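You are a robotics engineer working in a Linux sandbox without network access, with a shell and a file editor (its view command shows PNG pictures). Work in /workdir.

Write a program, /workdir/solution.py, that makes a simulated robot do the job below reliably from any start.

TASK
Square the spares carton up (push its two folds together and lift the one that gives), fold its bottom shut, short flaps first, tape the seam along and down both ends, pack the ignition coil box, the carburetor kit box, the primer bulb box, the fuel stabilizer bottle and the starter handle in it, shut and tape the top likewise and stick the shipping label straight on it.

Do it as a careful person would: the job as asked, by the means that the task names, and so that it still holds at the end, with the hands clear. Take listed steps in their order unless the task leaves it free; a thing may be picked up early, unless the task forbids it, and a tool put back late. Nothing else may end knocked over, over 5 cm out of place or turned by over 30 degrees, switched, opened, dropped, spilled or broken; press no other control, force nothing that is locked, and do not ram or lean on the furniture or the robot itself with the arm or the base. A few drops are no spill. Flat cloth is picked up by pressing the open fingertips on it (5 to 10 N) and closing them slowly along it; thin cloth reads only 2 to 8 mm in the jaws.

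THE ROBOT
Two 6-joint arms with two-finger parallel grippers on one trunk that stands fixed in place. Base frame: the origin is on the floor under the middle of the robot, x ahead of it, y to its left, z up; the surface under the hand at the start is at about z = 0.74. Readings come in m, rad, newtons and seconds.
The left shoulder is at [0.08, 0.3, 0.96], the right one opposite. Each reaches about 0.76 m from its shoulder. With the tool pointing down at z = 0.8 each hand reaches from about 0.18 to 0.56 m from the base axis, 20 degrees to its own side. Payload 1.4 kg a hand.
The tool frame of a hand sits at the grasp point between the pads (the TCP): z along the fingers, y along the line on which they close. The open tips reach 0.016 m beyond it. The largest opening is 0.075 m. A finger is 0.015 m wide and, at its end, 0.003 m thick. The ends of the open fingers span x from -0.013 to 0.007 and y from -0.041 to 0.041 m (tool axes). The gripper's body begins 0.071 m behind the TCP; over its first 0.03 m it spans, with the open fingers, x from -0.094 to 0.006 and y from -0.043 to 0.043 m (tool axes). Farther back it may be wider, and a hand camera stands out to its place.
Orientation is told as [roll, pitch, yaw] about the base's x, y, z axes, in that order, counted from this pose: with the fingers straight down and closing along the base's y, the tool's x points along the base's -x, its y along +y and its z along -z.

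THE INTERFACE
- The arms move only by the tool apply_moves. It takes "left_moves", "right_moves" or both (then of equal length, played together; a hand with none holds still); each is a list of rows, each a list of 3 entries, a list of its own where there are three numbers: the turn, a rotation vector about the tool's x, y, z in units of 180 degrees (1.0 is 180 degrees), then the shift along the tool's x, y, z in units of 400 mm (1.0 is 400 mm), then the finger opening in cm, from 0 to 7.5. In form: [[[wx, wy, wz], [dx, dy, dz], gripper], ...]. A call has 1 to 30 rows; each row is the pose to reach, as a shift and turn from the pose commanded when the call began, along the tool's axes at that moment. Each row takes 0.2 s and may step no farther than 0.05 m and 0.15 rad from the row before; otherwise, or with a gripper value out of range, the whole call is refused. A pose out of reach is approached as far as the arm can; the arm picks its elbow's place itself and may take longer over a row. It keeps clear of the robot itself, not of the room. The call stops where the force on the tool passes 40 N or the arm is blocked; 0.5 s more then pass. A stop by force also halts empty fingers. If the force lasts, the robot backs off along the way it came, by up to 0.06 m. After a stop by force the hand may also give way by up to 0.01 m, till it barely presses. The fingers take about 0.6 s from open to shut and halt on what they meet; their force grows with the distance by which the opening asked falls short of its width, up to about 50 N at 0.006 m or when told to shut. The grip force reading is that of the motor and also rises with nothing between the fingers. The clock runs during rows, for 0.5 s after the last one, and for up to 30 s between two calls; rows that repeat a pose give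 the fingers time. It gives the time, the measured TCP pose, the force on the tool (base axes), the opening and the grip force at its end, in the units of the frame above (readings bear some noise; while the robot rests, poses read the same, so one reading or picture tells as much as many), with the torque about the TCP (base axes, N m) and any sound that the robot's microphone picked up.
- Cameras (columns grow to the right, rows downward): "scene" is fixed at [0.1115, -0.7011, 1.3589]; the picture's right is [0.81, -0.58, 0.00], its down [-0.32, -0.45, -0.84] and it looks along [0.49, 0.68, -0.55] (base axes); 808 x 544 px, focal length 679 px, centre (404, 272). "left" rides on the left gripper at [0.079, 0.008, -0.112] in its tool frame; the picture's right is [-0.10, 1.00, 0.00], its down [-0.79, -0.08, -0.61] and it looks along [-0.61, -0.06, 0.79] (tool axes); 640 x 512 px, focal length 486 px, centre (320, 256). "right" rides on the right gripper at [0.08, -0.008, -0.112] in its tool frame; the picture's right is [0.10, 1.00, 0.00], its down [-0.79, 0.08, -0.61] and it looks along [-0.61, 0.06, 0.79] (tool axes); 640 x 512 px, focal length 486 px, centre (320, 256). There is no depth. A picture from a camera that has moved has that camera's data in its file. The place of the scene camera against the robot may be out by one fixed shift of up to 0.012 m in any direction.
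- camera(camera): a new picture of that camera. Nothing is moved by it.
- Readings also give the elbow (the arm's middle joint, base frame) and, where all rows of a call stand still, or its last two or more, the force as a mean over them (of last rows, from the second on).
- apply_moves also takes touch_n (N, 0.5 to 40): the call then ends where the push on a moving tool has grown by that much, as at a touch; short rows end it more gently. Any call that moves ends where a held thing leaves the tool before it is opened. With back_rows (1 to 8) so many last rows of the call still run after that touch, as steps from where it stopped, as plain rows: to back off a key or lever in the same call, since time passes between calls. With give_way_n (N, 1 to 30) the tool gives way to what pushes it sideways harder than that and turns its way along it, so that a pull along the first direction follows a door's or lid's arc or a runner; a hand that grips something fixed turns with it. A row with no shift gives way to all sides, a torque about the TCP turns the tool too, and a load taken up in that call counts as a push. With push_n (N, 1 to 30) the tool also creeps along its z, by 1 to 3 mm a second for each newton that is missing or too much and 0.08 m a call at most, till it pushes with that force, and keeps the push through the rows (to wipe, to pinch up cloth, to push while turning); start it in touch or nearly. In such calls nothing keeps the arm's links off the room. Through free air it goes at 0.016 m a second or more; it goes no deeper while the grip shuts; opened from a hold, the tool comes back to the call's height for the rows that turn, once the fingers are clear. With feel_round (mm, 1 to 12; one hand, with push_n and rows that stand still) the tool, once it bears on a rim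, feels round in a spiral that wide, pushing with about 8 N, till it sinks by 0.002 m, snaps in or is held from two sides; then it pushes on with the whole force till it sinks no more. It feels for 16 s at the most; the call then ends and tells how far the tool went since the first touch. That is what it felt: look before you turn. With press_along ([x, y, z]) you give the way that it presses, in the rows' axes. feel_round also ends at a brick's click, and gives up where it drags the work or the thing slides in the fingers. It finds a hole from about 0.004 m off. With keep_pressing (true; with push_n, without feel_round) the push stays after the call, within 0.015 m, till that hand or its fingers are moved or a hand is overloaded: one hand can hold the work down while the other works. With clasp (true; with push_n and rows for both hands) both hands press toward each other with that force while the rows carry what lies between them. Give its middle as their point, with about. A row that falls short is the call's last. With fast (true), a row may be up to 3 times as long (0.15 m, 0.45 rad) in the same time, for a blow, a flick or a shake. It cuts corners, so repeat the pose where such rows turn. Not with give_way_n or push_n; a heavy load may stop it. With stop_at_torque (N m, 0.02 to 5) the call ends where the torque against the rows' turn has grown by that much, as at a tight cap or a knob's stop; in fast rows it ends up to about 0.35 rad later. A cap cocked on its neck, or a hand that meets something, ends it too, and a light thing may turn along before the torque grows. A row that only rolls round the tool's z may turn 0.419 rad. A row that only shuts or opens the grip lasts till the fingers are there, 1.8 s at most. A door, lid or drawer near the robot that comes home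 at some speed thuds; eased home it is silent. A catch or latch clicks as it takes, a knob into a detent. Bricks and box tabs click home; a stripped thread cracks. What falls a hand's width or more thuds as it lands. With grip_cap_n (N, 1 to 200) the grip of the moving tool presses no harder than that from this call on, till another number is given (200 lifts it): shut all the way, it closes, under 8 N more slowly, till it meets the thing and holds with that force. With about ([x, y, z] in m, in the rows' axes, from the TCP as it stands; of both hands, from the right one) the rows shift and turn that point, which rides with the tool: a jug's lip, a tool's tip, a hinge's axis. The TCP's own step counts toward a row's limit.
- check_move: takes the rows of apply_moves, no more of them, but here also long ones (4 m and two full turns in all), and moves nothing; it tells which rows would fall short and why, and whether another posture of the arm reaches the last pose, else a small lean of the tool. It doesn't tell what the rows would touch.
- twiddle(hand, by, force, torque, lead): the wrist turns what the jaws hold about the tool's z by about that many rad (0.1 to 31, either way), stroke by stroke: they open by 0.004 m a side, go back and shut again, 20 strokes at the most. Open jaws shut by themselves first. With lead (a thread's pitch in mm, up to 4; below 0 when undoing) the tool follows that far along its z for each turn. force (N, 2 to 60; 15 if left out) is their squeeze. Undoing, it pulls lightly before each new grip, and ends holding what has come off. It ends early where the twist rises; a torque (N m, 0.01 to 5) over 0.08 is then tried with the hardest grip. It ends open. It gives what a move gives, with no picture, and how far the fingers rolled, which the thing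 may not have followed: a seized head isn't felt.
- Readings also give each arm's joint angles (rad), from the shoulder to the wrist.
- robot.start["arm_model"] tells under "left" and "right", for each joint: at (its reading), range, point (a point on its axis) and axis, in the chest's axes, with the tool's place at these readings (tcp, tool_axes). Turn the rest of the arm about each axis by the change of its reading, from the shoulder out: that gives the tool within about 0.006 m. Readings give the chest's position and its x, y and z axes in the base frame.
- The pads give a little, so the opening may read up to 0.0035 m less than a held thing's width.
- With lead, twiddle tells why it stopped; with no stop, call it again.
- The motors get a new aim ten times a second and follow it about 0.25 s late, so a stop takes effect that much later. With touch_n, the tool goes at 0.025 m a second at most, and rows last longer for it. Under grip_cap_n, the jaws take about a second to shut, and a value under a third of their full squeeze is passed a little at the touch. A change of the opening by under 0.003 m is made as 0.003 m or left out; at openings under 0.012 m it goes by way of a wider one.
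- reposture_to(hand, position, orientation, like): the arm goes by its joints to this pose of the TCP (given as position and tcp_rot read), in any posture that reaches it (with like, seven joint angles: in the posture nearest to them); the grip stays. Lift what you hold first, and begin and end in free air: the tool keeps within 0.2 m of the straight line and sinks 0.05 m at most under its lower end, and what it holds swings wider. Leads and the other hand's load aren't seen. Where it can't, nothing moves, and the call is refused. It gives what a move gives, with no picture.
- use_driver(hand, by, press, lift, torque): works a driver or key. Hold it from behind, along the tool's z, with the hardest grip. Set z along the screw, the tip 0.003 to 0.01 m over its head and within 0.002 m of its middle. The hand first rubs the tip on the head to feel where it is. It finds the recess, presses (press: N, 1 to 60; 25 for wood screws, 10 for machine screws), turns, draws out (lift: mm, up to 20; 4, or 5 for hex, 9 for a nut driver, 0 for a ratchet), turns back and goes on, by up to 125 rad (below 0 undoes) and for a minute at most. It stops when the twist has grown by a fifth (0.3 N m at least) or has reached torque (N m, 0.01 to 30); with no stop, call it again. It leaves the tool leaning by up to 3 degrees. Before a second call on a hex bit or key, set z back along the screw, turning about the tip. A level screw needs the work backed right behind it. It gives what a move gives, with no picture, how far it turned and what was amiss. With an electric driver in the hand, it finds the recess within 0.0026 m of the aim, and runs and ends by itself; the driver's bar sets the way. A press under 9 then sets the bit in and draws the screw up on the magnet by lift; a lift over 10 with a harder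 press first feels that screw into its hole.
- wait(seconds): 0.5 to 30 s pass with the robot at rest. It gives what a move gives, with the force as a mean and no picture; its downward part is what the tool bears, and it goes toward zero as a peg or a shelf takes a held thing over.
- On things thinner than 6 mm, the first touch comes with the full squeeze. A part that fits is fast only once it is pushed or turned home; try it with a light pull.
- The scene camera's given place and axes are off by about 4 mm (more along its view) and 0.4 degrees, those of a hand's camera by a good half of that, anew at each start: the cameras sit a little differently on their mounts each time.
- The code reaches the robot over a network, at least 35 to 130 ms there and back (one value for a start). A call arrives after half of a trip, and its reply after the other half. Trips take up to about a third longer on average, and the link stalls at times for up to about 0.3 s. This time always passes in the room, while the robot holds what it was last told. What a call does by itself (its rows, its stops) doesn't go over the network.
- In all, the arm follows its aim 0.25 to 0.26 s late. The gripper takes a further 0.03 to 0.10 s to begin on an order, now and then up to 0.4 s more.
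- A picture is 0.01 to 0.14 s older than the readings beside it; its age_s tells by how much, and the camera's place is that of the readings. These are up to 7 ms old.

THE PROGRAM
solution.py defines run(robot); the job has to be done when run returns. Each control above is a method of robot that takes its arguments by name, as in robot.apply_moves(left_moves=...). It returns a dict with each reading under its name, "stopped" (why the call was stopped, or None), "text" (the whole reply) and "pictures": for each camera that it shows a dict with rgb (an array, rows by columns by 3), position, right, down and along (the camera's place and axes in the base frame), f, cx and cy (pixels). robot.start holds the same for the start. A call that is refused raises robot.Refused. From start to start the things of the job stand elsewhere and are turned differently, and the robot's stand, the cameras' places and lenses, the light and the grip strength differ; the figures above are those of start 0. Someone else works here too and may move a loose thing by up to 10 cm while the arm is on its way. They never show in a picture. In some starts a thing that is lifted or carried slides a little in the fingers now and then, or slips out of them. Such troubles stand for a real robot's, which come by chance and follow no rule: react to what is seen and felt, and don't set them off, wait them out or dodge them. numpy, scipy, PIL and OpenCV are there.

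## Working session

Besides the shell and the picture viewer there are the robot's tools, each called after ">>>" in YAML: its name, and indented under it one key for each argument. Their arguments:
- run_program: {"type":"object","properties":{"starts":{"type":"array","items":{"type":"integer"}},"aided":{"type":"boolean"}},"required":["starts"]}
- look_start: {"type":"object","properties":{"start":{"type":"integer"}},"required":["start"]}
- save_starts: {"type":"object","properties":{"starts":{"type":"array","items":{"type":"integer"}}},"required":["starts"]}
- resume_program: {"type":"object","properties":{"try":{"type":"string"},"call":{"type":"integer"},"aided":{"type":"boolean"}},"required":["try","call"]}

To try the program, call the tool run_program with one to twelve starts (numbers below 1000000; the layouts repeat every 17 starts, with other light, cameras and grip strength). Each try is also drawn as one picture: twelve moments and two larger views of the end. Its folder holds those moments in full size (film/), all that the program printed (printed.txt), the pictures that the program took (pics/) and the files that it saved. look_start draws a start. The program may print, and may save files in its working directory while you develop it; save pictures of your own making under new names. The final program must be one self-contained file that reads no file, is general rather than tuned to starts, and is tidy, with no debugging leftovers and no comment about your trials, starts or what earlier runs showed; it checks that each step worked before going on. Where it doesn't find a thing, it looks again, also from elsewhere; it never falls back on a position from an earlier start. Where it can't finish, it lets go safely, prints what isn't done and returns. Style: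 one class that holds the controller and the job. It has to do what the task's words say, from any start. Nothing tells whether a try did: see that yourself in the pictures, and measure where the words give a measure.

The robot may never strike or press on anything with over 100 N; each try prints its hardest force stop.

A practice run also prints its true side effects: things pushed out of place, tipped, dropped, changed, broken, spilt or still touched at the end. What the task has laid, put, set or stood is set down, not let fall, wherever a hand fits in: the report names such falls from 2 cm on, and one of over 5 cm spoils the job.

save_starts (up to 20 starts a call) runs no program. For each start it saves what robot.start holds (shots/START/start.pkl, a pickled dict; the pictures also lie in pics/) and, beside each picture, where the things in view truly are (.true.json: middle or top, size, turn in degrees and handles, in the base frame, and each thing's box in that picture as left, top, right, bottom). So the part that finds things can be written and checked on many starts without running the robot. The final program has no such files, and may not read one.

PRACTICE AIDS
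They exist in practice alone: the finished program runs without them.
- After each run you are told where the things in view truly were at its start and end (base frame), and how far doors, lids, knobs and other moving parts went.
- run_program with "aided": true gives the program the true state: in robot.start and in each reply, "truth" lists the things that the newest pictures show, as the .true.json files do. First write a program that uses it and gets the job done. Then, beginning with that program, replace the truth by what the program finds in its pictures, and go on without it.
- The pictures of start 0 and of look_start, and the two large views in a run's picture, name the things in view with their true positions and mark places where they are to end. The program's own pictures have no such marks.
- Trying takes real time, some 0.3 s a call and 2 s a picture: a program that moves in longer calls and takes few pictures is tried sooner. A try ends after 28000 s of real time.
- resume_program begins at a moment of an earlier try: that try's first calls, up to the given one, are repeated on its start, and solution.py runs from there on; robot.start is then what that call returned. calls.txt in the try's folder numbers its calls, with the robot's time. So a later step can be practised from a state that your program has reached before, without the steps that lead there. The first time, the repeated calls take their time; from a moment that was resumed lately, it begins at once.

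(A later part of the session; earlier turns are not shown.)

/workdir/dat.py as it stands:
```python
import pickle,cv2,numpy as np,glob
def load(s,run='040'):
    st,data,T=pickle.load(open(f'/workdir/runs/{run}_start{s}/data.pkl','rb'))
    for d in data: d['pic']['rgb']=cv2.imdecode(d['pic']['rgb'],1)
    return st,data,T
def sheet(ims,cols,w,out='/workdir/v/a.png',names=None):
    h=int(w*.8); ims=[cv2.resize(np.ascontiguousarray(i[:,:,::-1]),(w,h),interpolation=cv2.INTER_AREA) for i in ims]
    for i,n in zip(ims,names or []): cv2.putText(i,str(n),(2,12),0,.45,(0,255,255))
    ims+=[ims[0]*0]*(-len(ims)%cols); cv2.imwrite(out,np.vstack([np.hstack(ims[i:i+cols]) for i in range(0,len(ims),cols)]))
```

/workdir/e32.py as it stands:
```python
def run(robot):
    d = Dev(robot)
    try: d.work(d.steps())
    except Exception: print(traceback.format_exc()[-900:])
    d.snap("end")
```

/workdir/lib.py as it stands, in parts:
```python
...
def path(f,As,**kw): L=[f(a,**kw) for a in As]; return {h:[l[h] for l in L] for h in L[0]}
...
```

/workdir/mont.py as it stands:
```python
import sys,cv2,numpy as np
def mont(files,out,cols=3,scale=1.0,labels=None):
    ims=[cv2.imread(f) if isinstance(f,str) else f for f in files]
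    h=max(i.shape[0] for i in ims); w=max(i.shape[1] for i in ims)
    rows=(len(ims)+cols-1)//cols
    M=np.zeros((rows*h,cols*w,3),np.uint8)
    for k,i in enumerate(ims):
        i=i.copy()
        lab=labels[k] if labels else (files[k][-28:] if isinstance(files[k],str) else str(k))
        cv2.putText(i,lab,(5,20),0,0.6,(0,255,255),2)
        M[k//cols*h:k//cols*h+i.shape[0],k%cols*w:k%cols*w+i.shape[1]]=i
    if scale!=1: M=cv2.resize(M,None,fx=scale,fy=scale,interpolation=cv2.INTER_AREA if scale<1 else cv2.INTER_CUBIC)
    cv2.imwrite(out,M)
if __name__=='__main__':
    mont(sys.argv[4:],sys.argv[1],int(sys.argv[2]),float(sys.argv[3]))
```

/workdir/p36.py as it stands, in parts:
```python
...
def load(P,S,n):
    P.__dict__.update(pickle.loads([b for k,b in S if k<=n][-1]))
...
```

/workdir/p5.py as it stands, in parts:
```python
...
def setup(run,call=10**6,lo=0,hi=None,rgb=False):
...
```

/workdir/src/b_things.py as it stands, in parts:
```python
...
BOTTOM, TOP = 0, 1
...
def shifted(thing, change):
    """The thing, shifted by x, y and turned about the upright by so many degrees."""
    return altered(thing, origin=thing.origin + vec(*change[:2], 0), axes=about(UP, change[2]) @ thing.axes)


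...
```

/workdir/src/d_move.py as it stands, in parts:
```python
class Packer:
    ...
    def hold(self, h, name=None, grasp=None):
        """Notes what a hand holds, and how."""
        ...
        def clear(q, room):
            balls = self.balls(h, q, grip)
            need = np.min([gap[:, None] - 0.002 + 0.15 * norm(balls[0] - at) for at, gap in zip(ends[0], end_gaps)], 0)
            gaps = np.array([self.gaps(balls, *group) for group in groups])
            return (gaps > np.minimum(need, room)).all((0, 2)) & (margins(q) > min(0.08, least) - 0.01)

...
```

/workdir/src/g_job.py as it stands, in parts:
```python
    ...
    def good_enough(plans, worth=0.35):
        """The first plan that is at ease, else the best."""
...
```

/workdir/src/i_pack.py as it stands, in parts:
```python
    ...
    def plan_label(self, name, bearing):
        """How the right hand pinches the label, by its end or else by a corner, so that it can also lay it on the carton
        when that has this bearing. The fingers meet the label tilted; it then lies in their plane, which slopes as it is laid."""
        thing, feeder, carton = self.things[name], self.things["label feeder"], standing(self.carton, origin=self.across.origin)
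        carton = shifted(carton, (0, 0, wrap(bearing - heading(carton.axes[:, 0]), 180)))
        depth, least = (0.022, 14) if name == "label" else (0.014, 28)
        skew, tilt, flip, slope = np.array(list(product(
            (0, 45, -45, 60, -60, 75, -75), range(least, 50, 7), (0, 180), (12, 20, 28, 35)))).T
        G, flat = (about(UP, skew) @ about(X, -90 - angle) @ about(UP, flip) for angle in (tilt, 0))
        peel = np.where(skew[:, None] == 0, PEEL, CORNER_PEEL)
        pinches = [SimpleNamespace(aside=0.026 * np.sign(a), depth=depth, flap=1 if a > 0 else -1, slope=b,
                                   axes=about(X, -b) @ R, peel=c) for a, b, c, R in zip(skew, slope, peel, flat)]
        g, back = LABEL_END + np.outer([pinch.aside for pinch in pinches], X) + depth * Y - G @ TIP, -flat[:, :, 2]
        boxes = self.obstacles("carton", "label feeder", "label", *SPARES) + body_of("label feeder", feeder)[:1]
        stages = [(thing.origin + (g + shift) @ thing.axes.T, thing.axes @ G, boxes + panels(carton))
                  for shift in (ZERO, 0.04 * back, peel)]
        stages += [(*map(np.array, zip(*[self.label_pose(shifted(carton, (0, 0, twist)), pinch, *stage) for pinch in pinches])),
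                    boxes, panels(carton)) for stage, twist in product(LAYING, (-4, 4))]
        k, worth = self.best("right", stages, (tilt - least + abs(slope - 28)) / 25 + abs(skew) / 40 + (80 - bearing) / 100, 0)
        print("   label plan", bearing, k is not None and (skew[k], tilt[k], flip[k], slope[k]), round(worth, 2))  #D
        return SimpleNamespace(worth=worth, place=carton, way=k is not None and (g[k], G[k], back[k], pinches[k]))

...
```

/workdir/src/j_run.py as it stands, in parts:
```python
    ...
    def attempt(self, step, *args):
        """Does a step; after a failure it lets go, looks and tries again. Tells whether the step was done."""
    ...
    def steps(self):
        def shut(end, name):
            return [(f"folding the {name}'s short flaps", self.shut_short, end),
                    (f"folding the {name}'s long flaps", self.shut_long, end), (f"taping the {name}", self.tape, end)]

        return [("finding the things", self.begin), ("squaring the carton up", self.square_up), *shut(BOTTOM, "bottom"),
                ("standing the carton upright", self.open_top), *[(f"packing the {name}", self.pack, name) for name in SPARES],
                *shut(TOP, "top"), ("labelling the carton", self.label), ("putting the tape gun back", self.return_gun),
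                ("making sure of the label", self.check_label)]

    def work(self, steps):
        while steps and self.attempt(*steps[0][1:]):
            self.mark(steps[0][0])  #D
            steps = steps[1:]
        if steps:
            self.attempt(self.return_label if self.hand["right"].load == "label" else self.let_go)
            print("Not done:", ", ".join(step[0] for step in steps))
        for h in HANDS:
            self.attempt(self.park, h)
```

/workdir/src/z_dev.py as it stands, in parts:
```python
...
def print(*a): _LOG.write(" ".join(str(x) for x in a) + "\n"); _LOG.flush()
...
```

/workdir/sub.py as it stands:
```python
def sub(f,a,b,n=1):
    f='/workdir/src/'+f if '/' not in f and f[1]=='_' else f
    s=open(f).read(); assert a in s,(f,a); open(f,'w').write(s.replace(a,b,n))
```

```bash
cd /workdir; python3 - <<'EOF'
from sub import sub
sub('src/j_run.py','''                *shut(TOP, "top"), ("labelling the carton", self.label), ("putting the tape gun back", self.return_gun),
                ("making sure of the label", self.check_label)]
''','''                *shut(TOP, "top"), ("labelling the carton", self.label), ("making sure of the label", self.check_label)]
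''')
sub('src/j_run.py','''        if steps:
            self.attempt(self.return_label if self.hand["right"].load == "label" else self.let_go)
            print("Not done:", ", ".join(step[0] for step in steps))
''','''        if steps:
            self.attempt(self.return_label if self.hand["right"].load == "label" else self.let_go)
        undone = [step[0] for step in steps] + ["putting the tape gun back"] * (not self.attempt(self.return_gun))
        if undone:
            print("Not done:", ", ".join(undone))
''')
EOF
cat > p79.py <<'EOF'
from p75 import *
import p5
run='106_start117'; P,_=setup(run,1046,lo=10**7); p5.print=lambda*a:0
f=P.things['label feeder']; P.hold('right'); log=[]; p5.print=lambda *a:log.append(a)
for ch in [(0,0,0),(.014,.018,-14),(.007,.009,-7),(0,0,-20),(0,.02,0),(-.03,0,0),(0,0,15),(.04,0,0),(0,-.05,-20)]:
    P.things['label feeder']=shifted(f,ch); log.clear()
    plan=P.good_enough((P.plan_label('label feeder',b) for b in range(80,19,-10)),0.7)
    sys.stdout.write(str((ch,round(float(plan.worth),2),[(l[1],*map(int,l[2])) for l in log if l[2] and l[3]==round(plan.worth,2)]))+'\n')
EOF
python3 p79.py; sed -i 's/(0, 45, -45, 60, -60, 75, -75), range/(0, 45, -45, 60, -60, 75, -75, 90, -90), range/' src/i_pack.py; python3 p79.py
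```

```text
((0, 0, 0), -1.63, [(50, 45, 42, 180, 28)])
((0.014, 0.018, -14), -2.61, [(20, 75, 35, 180, 28)])
((0.007, 0.009, -7), -2.14, [(30, 60, 35, 180, 28)])
((0, 0, -20), -2.61, [(20, 75, 35, 180, 28)])
((0, 0.02, 0), -1.87, [(30, 60, 35, 180, 28)])
((-0.03, 0, 0), -2.01, [(30, 60, 42, 180, 28)])
((0, 0, 15), -1.17, [(50, 45, 42, 180, 28)])
((0.04, 0, 0), -1.93, [(30, 60, 42, 180, 28)])
((0, -0.05, -20), -1.93, [(30, 60, 42, 180, 28)])
((0, 0, 0), -1.63, [(50, 45, 42, 180, 28)])
((0.014, 0.018, -14), -2.61, [(20, 75, 35, 180, 28)])
((0.007, 0.009, -7), -2.14, [(30, 60, 35, 180, 28)])
((0, 0, -20), -2.61, [(20, 75, 35, 180, 28)])
((0, 0.02, 0), -1.87, [(30, 60, 35, 180, 28)])
((-0.03, 0, 0), -2.01, [(30, 60, 42, 180, 28)])
((0, 0, 15), -1.17, [(50, 45, 42, 180, 28)])
((0.04, 0, 0), -1.93, [(30, 60, 42, 180, 28)])
((0, -0.05, -20), -1.93, [(30, 60, 42, 180, 28)])
```

```bash
cd /workdir; cat > p79.py <<'EOF'
from p75 import *
import p5
for run,call in (('106_start117',1046),('106_start151',1410)):
  P,_=setup(run,call,lo=10**7); p5.print=lambda*a:0
  f=P.things['label feeder']; P.hold('right'); log=[]; p5.print=lambda *a:log.append(a)
  for ch in [(0,0,0),(.014,.018,-14),(.014,.026,-16),(.0,.028,-14),(0,0,-28),(.02,.02,-25)]:
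    P.things['label feeder']=shifted(f,ch); log.clear()
    for b in range(50,-11,-10): P.plan_label('label feeder',b)
    sys.stdout.write(str((ch,[(l[1],int(l[2][0]),float(l[3])) for l in log if l[2]]))+'\n')
EOF
python3 p79.py
```

```text
((0, 0, 0), [(50, 45, -1.63), (40, 45, -1.73), (30, 45, -1.83), (20, 45, -1.93), (10, 45, -2.03)])
((0.014, 0.018, -14), [(20, 75, -2.61), (10, 75, -2.71)])
((0.014, 0.026, -16), [])
((0.0, 0.028, -14), [])
((0, 0, -28), [])
((0.02, 0.02, -25), [])
((0, 0, 0), [(50, 45, -2.16), (40, 45, -2.35), (30, 60, -1.91), (20, 60, -1.94), (10, 60, -2.12)])
((0.014, 0.018, -14), [])
((0.014, 0.026, -16), [])
((0.0, 0.028, -14), [])
((0, 0, -28), [])
((0.02, 0.02, -25), [])
```

```bash
cd /workdir; sed -i 's/(0, 45, -45, 60, -60, 75, -75, 90, -90), range/(0, 45, -45, 60, -60, 75, -75), range/' src/i_pack.py
P=runs/110_start123/pics; ls $P | grep "left.png" | awk -F_ '{printf "%s ", $1}'; echo; cat > p80.py <<'EOF'
import sys,glob,cv2,numpy as np,os,json
from mont import mont
d,cam,lo,hi=sys.argv[1],sys.argv[2],int(sys.argv[3]),int(sys.argv[4])
fs=sorted(glob.glob(f'runs/{d}/pics/*{cam}.png'),key=lambda f:int(os.path.basename(f).split('_')[0]))
fs=[f for f in fs if lo<=int(os.path.basename(f).split('_')[0])<=hi and json.load(open(f[:-3]+'json'))['position'][2]<float(sys.argv[5])]
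print(len(fs))
ims=[cv2.resize(cv2.imread(f)[:400,70:570],None,fx=.4,fy=.4,interpolation=cv2.INTER_AREA) for f in fs]
mont(ims,'v/a.png',9,1.0,[os.path.basename(f).split('_')[0] for f in fs])
EOF
python3 p80.py 110_start123 left 90 900 1.03
```

```text
000 005 008 010 013 015 017 040 042 045 062 064 067 071 073 076 080 1006 1009 1024 1029 103 110 112 129 141 146 150 158 160 177 187 195 222 229 235 242 248 255 268 275 286 294 300 307 321 336 390 398 403 409 416 422 429 435 442 456 462 472 476 484 488 497 501 513 518 522 529 533 545 550 554 564 566 582 584 590 596 598 604 619 624 634 636 638 651 657 667 669 671 688 694 704 706 721 731 733 735 752 758 760 766 772 782 784 786 798 804 812 814 816 830 837 851 858 869 876 882 889 904 922 973 981 985 991 
62
```

```bash
cd /workdir && ls && cmp solution.py tmp/final_109.py && echo same && diff -r src tmp/src_109 | head -150
```

```text
__pycache__
b.sh
b2.sh
dat.py
e1.py
e10.py
e11.py
e12.py
e12b.py
e13.py
e14.py
e14b.py
e15.py
e16.py
e17.py
e18.py
e19.py
e2.py
e20.py
e21.py
e22.py
e23.py
e24.py
e25.py
e26.py
e27.py
e28.py
e29.py
e3.py
e30.py
e31.py
e32.py
e33.py
e34.py
e35.py
e4.py
e40.py
e41.py
e42.py
e43.py
e44.py
e5.py
e50.py
e6.py
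e7.py
e8.py
e9.py
ed.py
f12.py
fake.py
fk.py
geo.py
kin.py
la.sh
lay.py
lg.sh
lib.py
lint.py
lt.sh
m.sh
mk.py
mont.py
p1.py
p10.py
p11.py
p12.py
p13.py
p14.py
p15.py
p16.py
p16.sh
p17.py
p18.py
p19.py
p2.py
p20.py
p21.py
p22.py
p23.py
p24.py
p25.py
p26.py
p27.py
p28.py
p29.py
p3.py
p30.py
p31.py
p32.py
p33.py
p34.py
p35.py
p36.py
p37.py
p38.py
p39.py
p4.py
p40.py
p41.py
p42.py
p43.py
p44.py
p45.py
p46.py
p47.py
p48.py
p49.py
p5.py
p50.py
p51.py
p52.py
p53.py
p54.py
p55.py
p56.py
p57.py
p58.py
p59.py
p6.py
p60.py
p61.py
p62.py
p7.py
p70.py
p71.py
p72.py
p73.py
p74.py
p75.py
p76.py
p77.py
p78.py
p79.py
p8.py
p80.py
p9.py
pics
plot.py
pv.py
q1.py
q2.py
q3.py
rs.sh
runs
shots
solution.py
src
start0
sub.py
t1.py
t2.py
t3.py
t3b.py
t4.py
t5.py
t6.py
tmp
tp.py
v
vis.py
same
diff -r src/b_things.py tmp/src_109/b_things.py
26,28c26
<                      + [(*(ROLL + 0.041 * level(a) + z * UP), 0.015) for a in range(0, 360, 30) for z in (-0.017, 0.015)]
<                      + [(x, y, 0.007, 0.009) for x, y in ((-0.03, 0.014), (-0.03, -0.028), (0.087, -0.043), (0.113, -0.045))]
<                      + [(*ROLL, 0.03)]
---
>                      + [(*(ROLL + 0.036 * level(a) + z * UP), 0.018) for a in range(0, 360, 45) for z in (-0.012, 0.012)]
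diff -r src/d_move.py tmp/src_109/d_move.py
277,282c277,280
<     def route(self, h, goal, grip):
<         """Postures that lead to the goal posture clear of everything, or None. What the hand holds is carried low.
< 
<         Near its ends the way may be as tight as they are: for the loose things and for the rest apart."""
<         arm, start, grip = self.arm[h], self.hand[h].q, max(grip, self.hand[h].grip)
<         groups = [(self.obstacles(*self.things), self.balls(OTHER[h])), (self.obstacles("carton")[len(FURNITURE):],)]
---
>     def route(self, h, goal, grip, without=()):
>         """Postures that lead to the goal posture clear of everything, or None. What the hand holds is carried low."""
>         arm, start, boxes, other = self.arm[h], self.hand[h].q, self.obstacles(*without), self.balls(OTHER[h])
>         grip = max(grip, self.hand[h].grip)
284c282
<         end_gaps = np.stack([self.gaps(ends, *group) for group in groups], 1)
---
>         end_gaps = self.gaps(ends, boxes, other)
294,296c292,293
<             need = np.min([gap[:, None] - 0.002 + 0.15 * norm(balls[0] - at) for at, gap in zip(ends[0], end_gaps)], 0)
<             gaps = np.array([self.gaps(balls, *group) for group in groups])
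<             return (gaps > np.minimum(need, room)).all((0, 2)) & (margins(q) > min(0.08, least) - 0.01)
---
>             need = np.min([gap - 0.002 + 0.15 * norm(balls[0] - at) for at, gap in zip(ends[0], end_gaps)], 0)
>             return (self.gaps(balls, boxes, other) > np.minimum(need, room)).all(1) & (margins(q) > min(0.08, least) - 0.01)
334c331
<         for count, room in [(1000, 0.05)] * (self.hand[h].load == "tape gun") + [(300, 0.034), (300, 0.022), (700, 0.022)]:
---
>         for count, room in ((300, 0.034), (300, 0.022), (700, 0.022)):
342c339
<     def travel(self, h, p, R, grip=None):
---
>     def travel(self, h, p, R, grip=None, without=()):
348c345
<             way = self.route(h, goal[0], grip)
---
>             way = self.route(h, goal[0], grip, without)
diff -r src/j_run.py tmp/src_109/j_run.py
57c57,58
<                 *shut(TOP, "top"), ("labelling the carton", self.label), ("making sure of the label", self.check_label)]
---
>                 *shut(TOP, "top"), ("labelling the carton", self.label), ("putting the tape gun back", self.return_gun),
>                 ("making sure of the label", self.check_label)]
65,67c66
<         undone = [step[0] for step in steps] + ["putting the tape gun back"] * (not self.attempt(self.return_gun))
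<         if undone:
<             print("Not done:", ", ".join(undone))
---
>             print("Not done:", ", ".join(step[0] for step in steps))
```

```bash
cd /workdir && cat p16.sh && cat p70.py && cat p71.py && cat p72.py && cat p73.py
```

```text
#!/bin/bash
a=(); b=(); i=0; for s in "$@"; do if ((i++ % 2)); then b+=($s); else a+=($s); fi; done
(python3 p16.py ${a[@]} > tmp/o1.txt 2>&1 &  python3 p16.py ${b[@]} > tmp/o2.txt 2>&1; wait); cat tmp/o1.txt tmp/o2.txt | sed 's/#1000000//g;s/  */ /g' | cut -c1-${W:-260}
import sys,glob,cv2,numpy as np
from mont import mont
run=sys.argv[1]
ds=sorted(glob.glob(f'runs/{run}_start*'),key=lambda d:int(d.split('start')[1]))
ims=[];lab=[]
for d in ds:
    f=sorted(glob.glob(d+'/film/11_*.png'))[0]
    ims.append(cv2.imread(f)); lab.append(d.split('start')[1])
mont(ims,'v/a.png',3,0.8,lab)
import sys,glob,cv2,numpy as np,re,os
from mont import mont
run=sys.argv[1]
ds=sorted(glob.glob(f'runs/{run}_start*'),key=lambda d:int(d.split('start')[1]))
ims=[];lab=[]
for d in ds:
    fs=sorted(glob.glob(d+'/pics/*.png'),key=lambda f:int(os.path.basename(f).split('_')[0]))
    f=fs[-int(sys.argv[2])]
    ims.append(cv2.resize(cv2.imread(f),(640,512))); lab.append(d.split('start')[1]+' '+os.path.basename(f))
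mont(ims,'v/a.png',4,0.65,lab)
import sys,glob,cv2,numpy as np,re,os,json
from mont import mont
run=sys.argv[1]; a,b=int(sys.argv[2]),int(sys.argv[3])
ds=sorted(glob.glob(f'runs/{run}_start*'),key=lambda d:int(d.split('start')[1]))[a:b]
ims=[];lab=[]
for d in ds:
    fs=sorted(glob.glob(d+'/pics/*.json'),key=lambda f:int(os.path.basename(f).split('_')[0]))
    n=[int(os.path.basename(f).split('_')[0]) for f in fs]
    found=[]
    for i in range(len(fs)-2):
        if n[i]>290 and 'scene' in fs[i] and 'right' in fs[i+1] and 'left' in fs[i+2] and n[i+2]-n[i]<=9 and n[i+1]-n[i]>=2 and n[i+2]-n[i+1]>=2:
            if json.load(open(fs[i+2]))['along'][2]>-0.5: found.append(i)
    print(d,[n[i] for i in found])
    if len(found)>2:
        lo=[i for i in found if n[i]<n[-1]*0.62]; hi=[i for i in found if n[i]>=n[-1]*0.62]
        found=lo[-1:]+hi[-1:]
    found=(found+found)[:2]
    for i in found:
        for k in (1,2):
            ims.append(cv2.imread(fs[i+k][:-4]+'png')[:400]); lab.append(d.split('start')[1]+' '+os.path.basename(fs[i+k])[:-5])
mont(ims,'v/a.png',4,0.6,lab)
import sys,glob,cv2,numpy as np,re,os,json
from mont import mont
run=sys.argv[1]
ds=sorted(glob.glob(f'runs/{run}_start*'),key=lambda d:int(d.split('start')[1]))
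ims=[];lab=[]
for d in ds:
    fs=sorted(glob.glob(d+'/pics/*.json'),key=lambda f:int(os.path.basename(f).split('_')[0]))
    calls=[l.split() for l in open(d+'/calls.txt')]
    cams=[int(c[0]) for c in calls if c[3]=='camera']
    shots=[f for f in fs if not os.path.basename(f).startswith('000')]
    waits=[k for k,c in enumerate(calls) if c[3]=='wait' and float(c[1])-float(calls[k-1][1])>9]
    w=int(calls[waits[-1]][0])
    k=max(i for i,c in enumerate(cams) if c<w)+len(shots)-len(cams)
    # back from the last crease: check (3), look (3), check (3), look (3)
    pick=[f for f in shots[k-11:k-8] if 'scene' not in f][:2]
    print(d,len(cams),len(shots),[os.path.basename(f) for f in pick])
    for f in (pick+pick)[:2]:
        ims.append(cv2.imread(f[:-4]+'png')[:400,100:540]); lab.append(d.split('start')[1]+' '+os.path.basename(f)[:-5])
mont(ims,'v/a.png',6,0.68,lab)
```

```bash
cd /workdir && ./b2.sh e32.py && cp solution.py tmp/dev_now.py && cp tmp/final_109.py solution.py; head -30 p16.py; cat b2.sh; cat mk.py
```

```text
# offline: whole job on the kinematic stand-in from the surveyed state, with ideal seeing
from plot import *
import p5,fake
for s in map(int,sys.argv[1:]):
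    P=layout(s); P.table=pickle.load(open(f'tmp/table{s}.pkl','rb')); log=[]; p5.print=lambda *a:log.append(' '.join(map(str,a))); t=time.time()
    F=fake.Fake(vars(p5),s); P.robot=F; P.reading=F.start; P._fake=True; P.failures=0; P.maybe=[]; P.tints={}
    for h in HANDS: P.arm[h].error=np.zeros(15); P.resync(h)
    p5.FLEX=0*FLEX; p5.STIFFNESS=1e3*STIFFNESS; p5.FRICTION=1e-3*FRICTION
    def approach(h,name,grasp,grip): P.travel(h,*gripping(P.things[name],grasp),grip); F.r[h+'_width']=WARES[name].width if name in WARES else .0003
    def see_carton():
        for h in HANDS:
            if not P.hand[h].load: P.view(h,P.carton.origin,.44)
        return []
    P.approach=approach; P.see_carton=see_carton
    p5.tape_depth=lambda *a:1.; P.see_label=lambda:"label feeder"; P.see_pinch=P.check_label=P.check_carton=P.settle=P.rep=P.see=P.see_held=P.trace=P.snap=P.photo=P.save=lambda *a,**k:0
    P.felt=lambda h:P.hand[h].push
    sq=P.square
    def square(*a):
        c=P.carton; sq(*a); P.carton=opened(c,87.); return 0
    P.square=square
    import itertools; snd=itertools.cycle(["rip snap"]); P.sounds=lambda:next(snd); F.r['right_grasp_force']=0
    rt=P.route; Z=[]
    def route(h,goal,grip):
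        t0=time.time(); w=rt(h,goal,grip); t0=time.time()-t0
        if w is None or t0>2: Z.append('[%s %.0fs]'%(w is not None,t0))
        if w is not None and P.hand[h].load: Z.append('%s %.2f'%(P.hand[h].load[:3],forward(P.arm[h],w)[0][:,2].max()))
        return w
    P.route=route
    P.choose_places(); P.work(P.steps()[1:])
    open(f'tmp/fake{s}.txt','w').write('\n'.join(log))
#!/bin/bash
cat src/[a-y]_*.py src/z_dev.py "$@" > solution.py; python3 -m py_compile solution.py
import glob,re,py_compile
s=''.join(open(f).read() for f in sorted(glob.glob('/workdir/src/[a-y]_*.py')))
s=''.join(l for l in s.splitlines(True) if not l.rstrip().endswith('#D'))
s=s.rstrip()+"""


def run(robot):
    packer = Packer(robot)
    packer.work(packer.steps())
"""
assert '#D' not in s
open('/workdir/solution.py','w').write(s); py_compile.compile('/workdir/solution.py',doraise=True)
print(len(s.splitlines()),'lines; long:',[i+1 for i,l in enumerate(s.splitlines()) if len(l)>140])
```

```bash
cd /workdir && python3 p70.py 110 && echo ok
```

```text
ok
```

View /workdir/v/a.png

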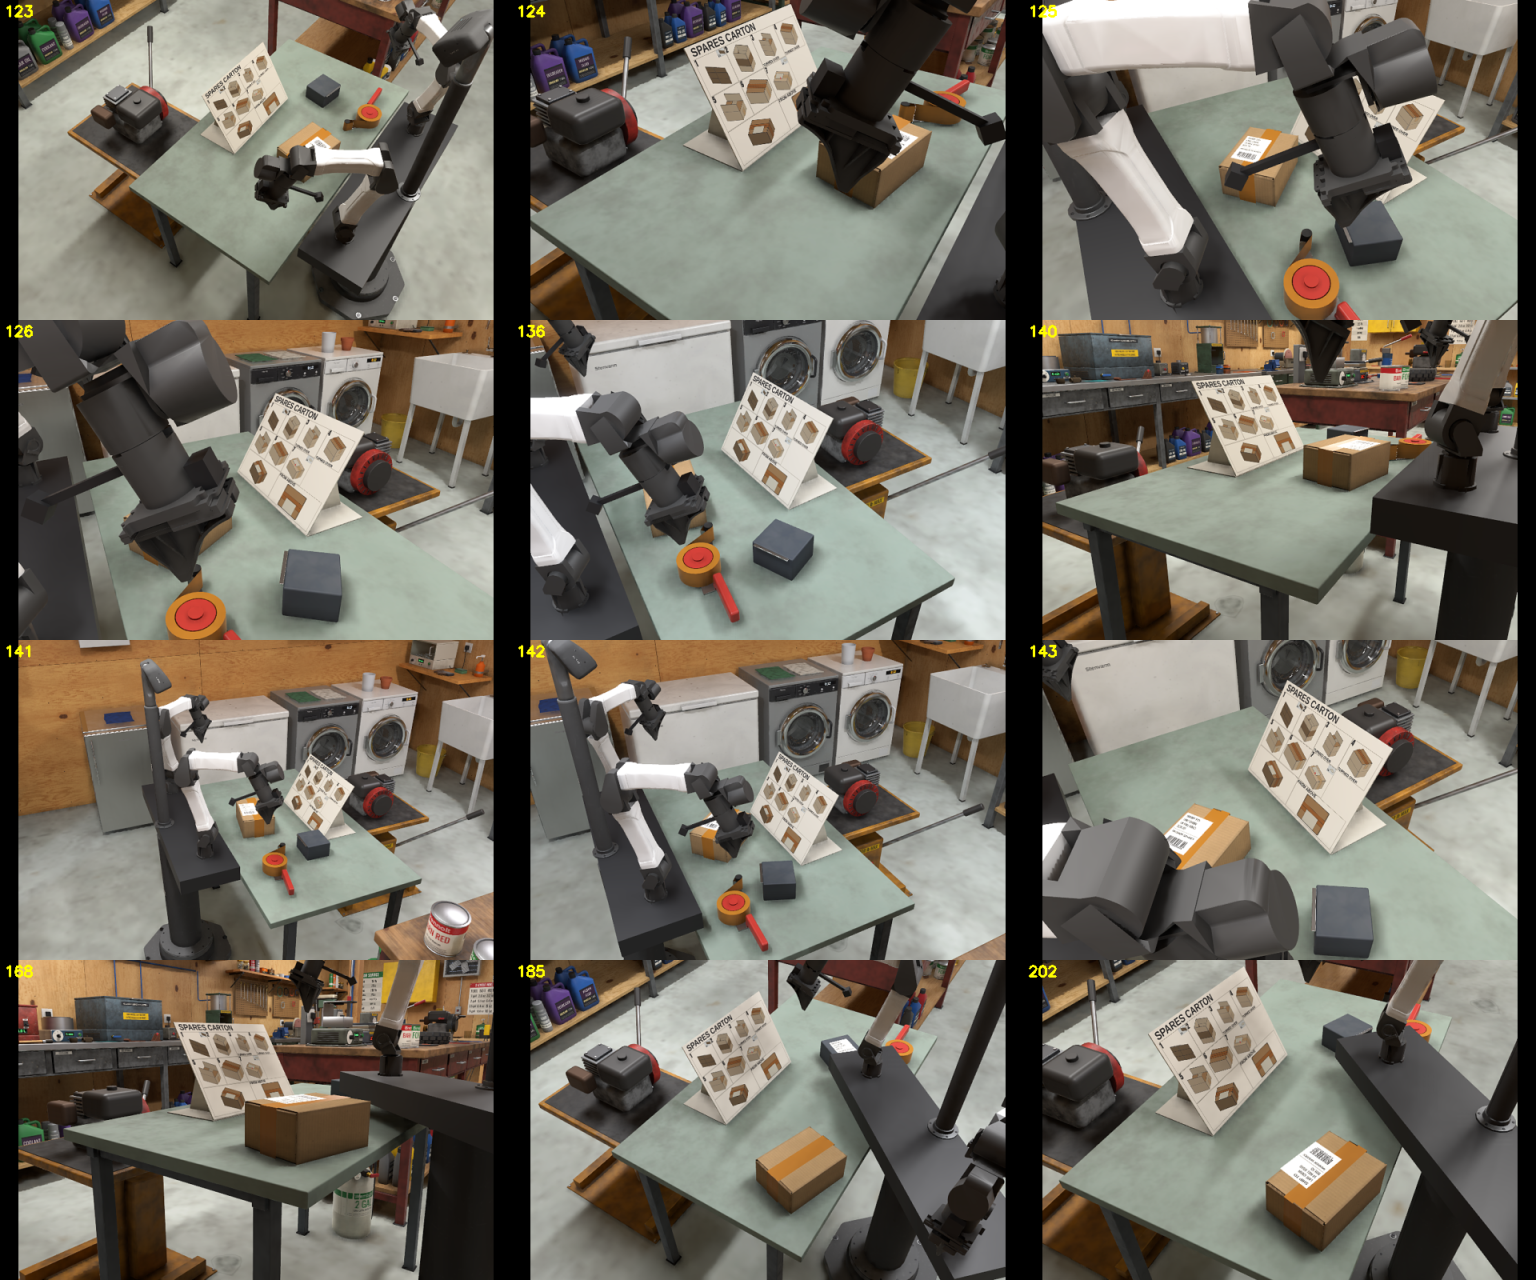

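```bash
cd /workdir && head -20 p5.py; tail -8 p16.py
```

```text
"""offline harness on pics.pkl / states.pkl"""
import glob,sys,time,os,pickle
os.chdir('/workdir')
from dat import sheet
exec(''.join(open(f).read() for f in sorted(glob.glob('/workdir/src/[a-z]_*.py'))))
class Rob:
    rows=0; Refused=Exception
def records(run):
    f=open(f'/workdir/runs/{run}/pics.pkl','rb'); yield pickle.load(f)
    try:
        while True: yield pickle.load(f)
    except EOFError: pass
def setup(run,call=10**6,lo=0,hi=None,rgb=False):
    it=records(run); r=Rob(); r.start=next(it); os.makedirs('tmp/p',exist_ok=True); os.chdir('tmp/p'); P=Dev(r,state=(run,call)); os.chdir('/workdir'); pics=[]
    P.save=lambda:0
    for d in it:
        if not lo<=d['n']<=(hi or call): continue
        p=SimpleNamespace(**d); im=cv2.imdecode(p.png,1)
        hid=shadow(p,p.cover); hid[410:]|=p.source in HANDS; p.image=develop(im,hid); pics.append(p)
        if rgb: p.rgb=im
        if w is None or t0>2: Z.append('[%s %.0fs]'%(w is not None,t0))
        if w is not None and P.hand[h].load: Z.append('%s %.2f'%(P.hand[h].load[:3],forward(P.arm[h],w)[0][:,2].max()))
        return w
    P.route=route
    P.choose_places(); P.work(P.steps()[1:])
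    open(f'tmp/fake{s}.txt','w').write('\n'.join(log))
    print(s,*Z) if os.environ.get('Z') else 0
    print(s,'t',P.reading['t'],'cpu %.0f'%(time.time()-t),*[l for l in log if l.startswith(('Trouble','Not','    at'))][:5])
```

```bash
cd /workdir && python3 p71.py 110 2 && time ./p16.sh 0 1 2 3 4 5 6 7 8 9 10 11 12 13 14 15 16
```

```text
0 t 904.3 cpu 49
2 t 905.4 cpu 53
4 t 916.6 cpu 49
6 t 890.9 cpu 52
8 t 910.4 cpu 44
10 t 917.2 cpu 48
12 t 903.4 cpu 46
14 t 977.0 cpu 43
16 t 844.8 cpu 36
1 t 899.0 cpu 49
3 t 892.5 cpu 42
5 t 924.6 cpu 49
7 t 915.3 cpu 47
9 t 897.6 cpu 41
11 t 883.0 cpu 42
13 t 901.7 cpu 44
15 t 1118.2 cpu 48
real	7m1.503s
user	12m5.866s
sys	0m4.995s
```

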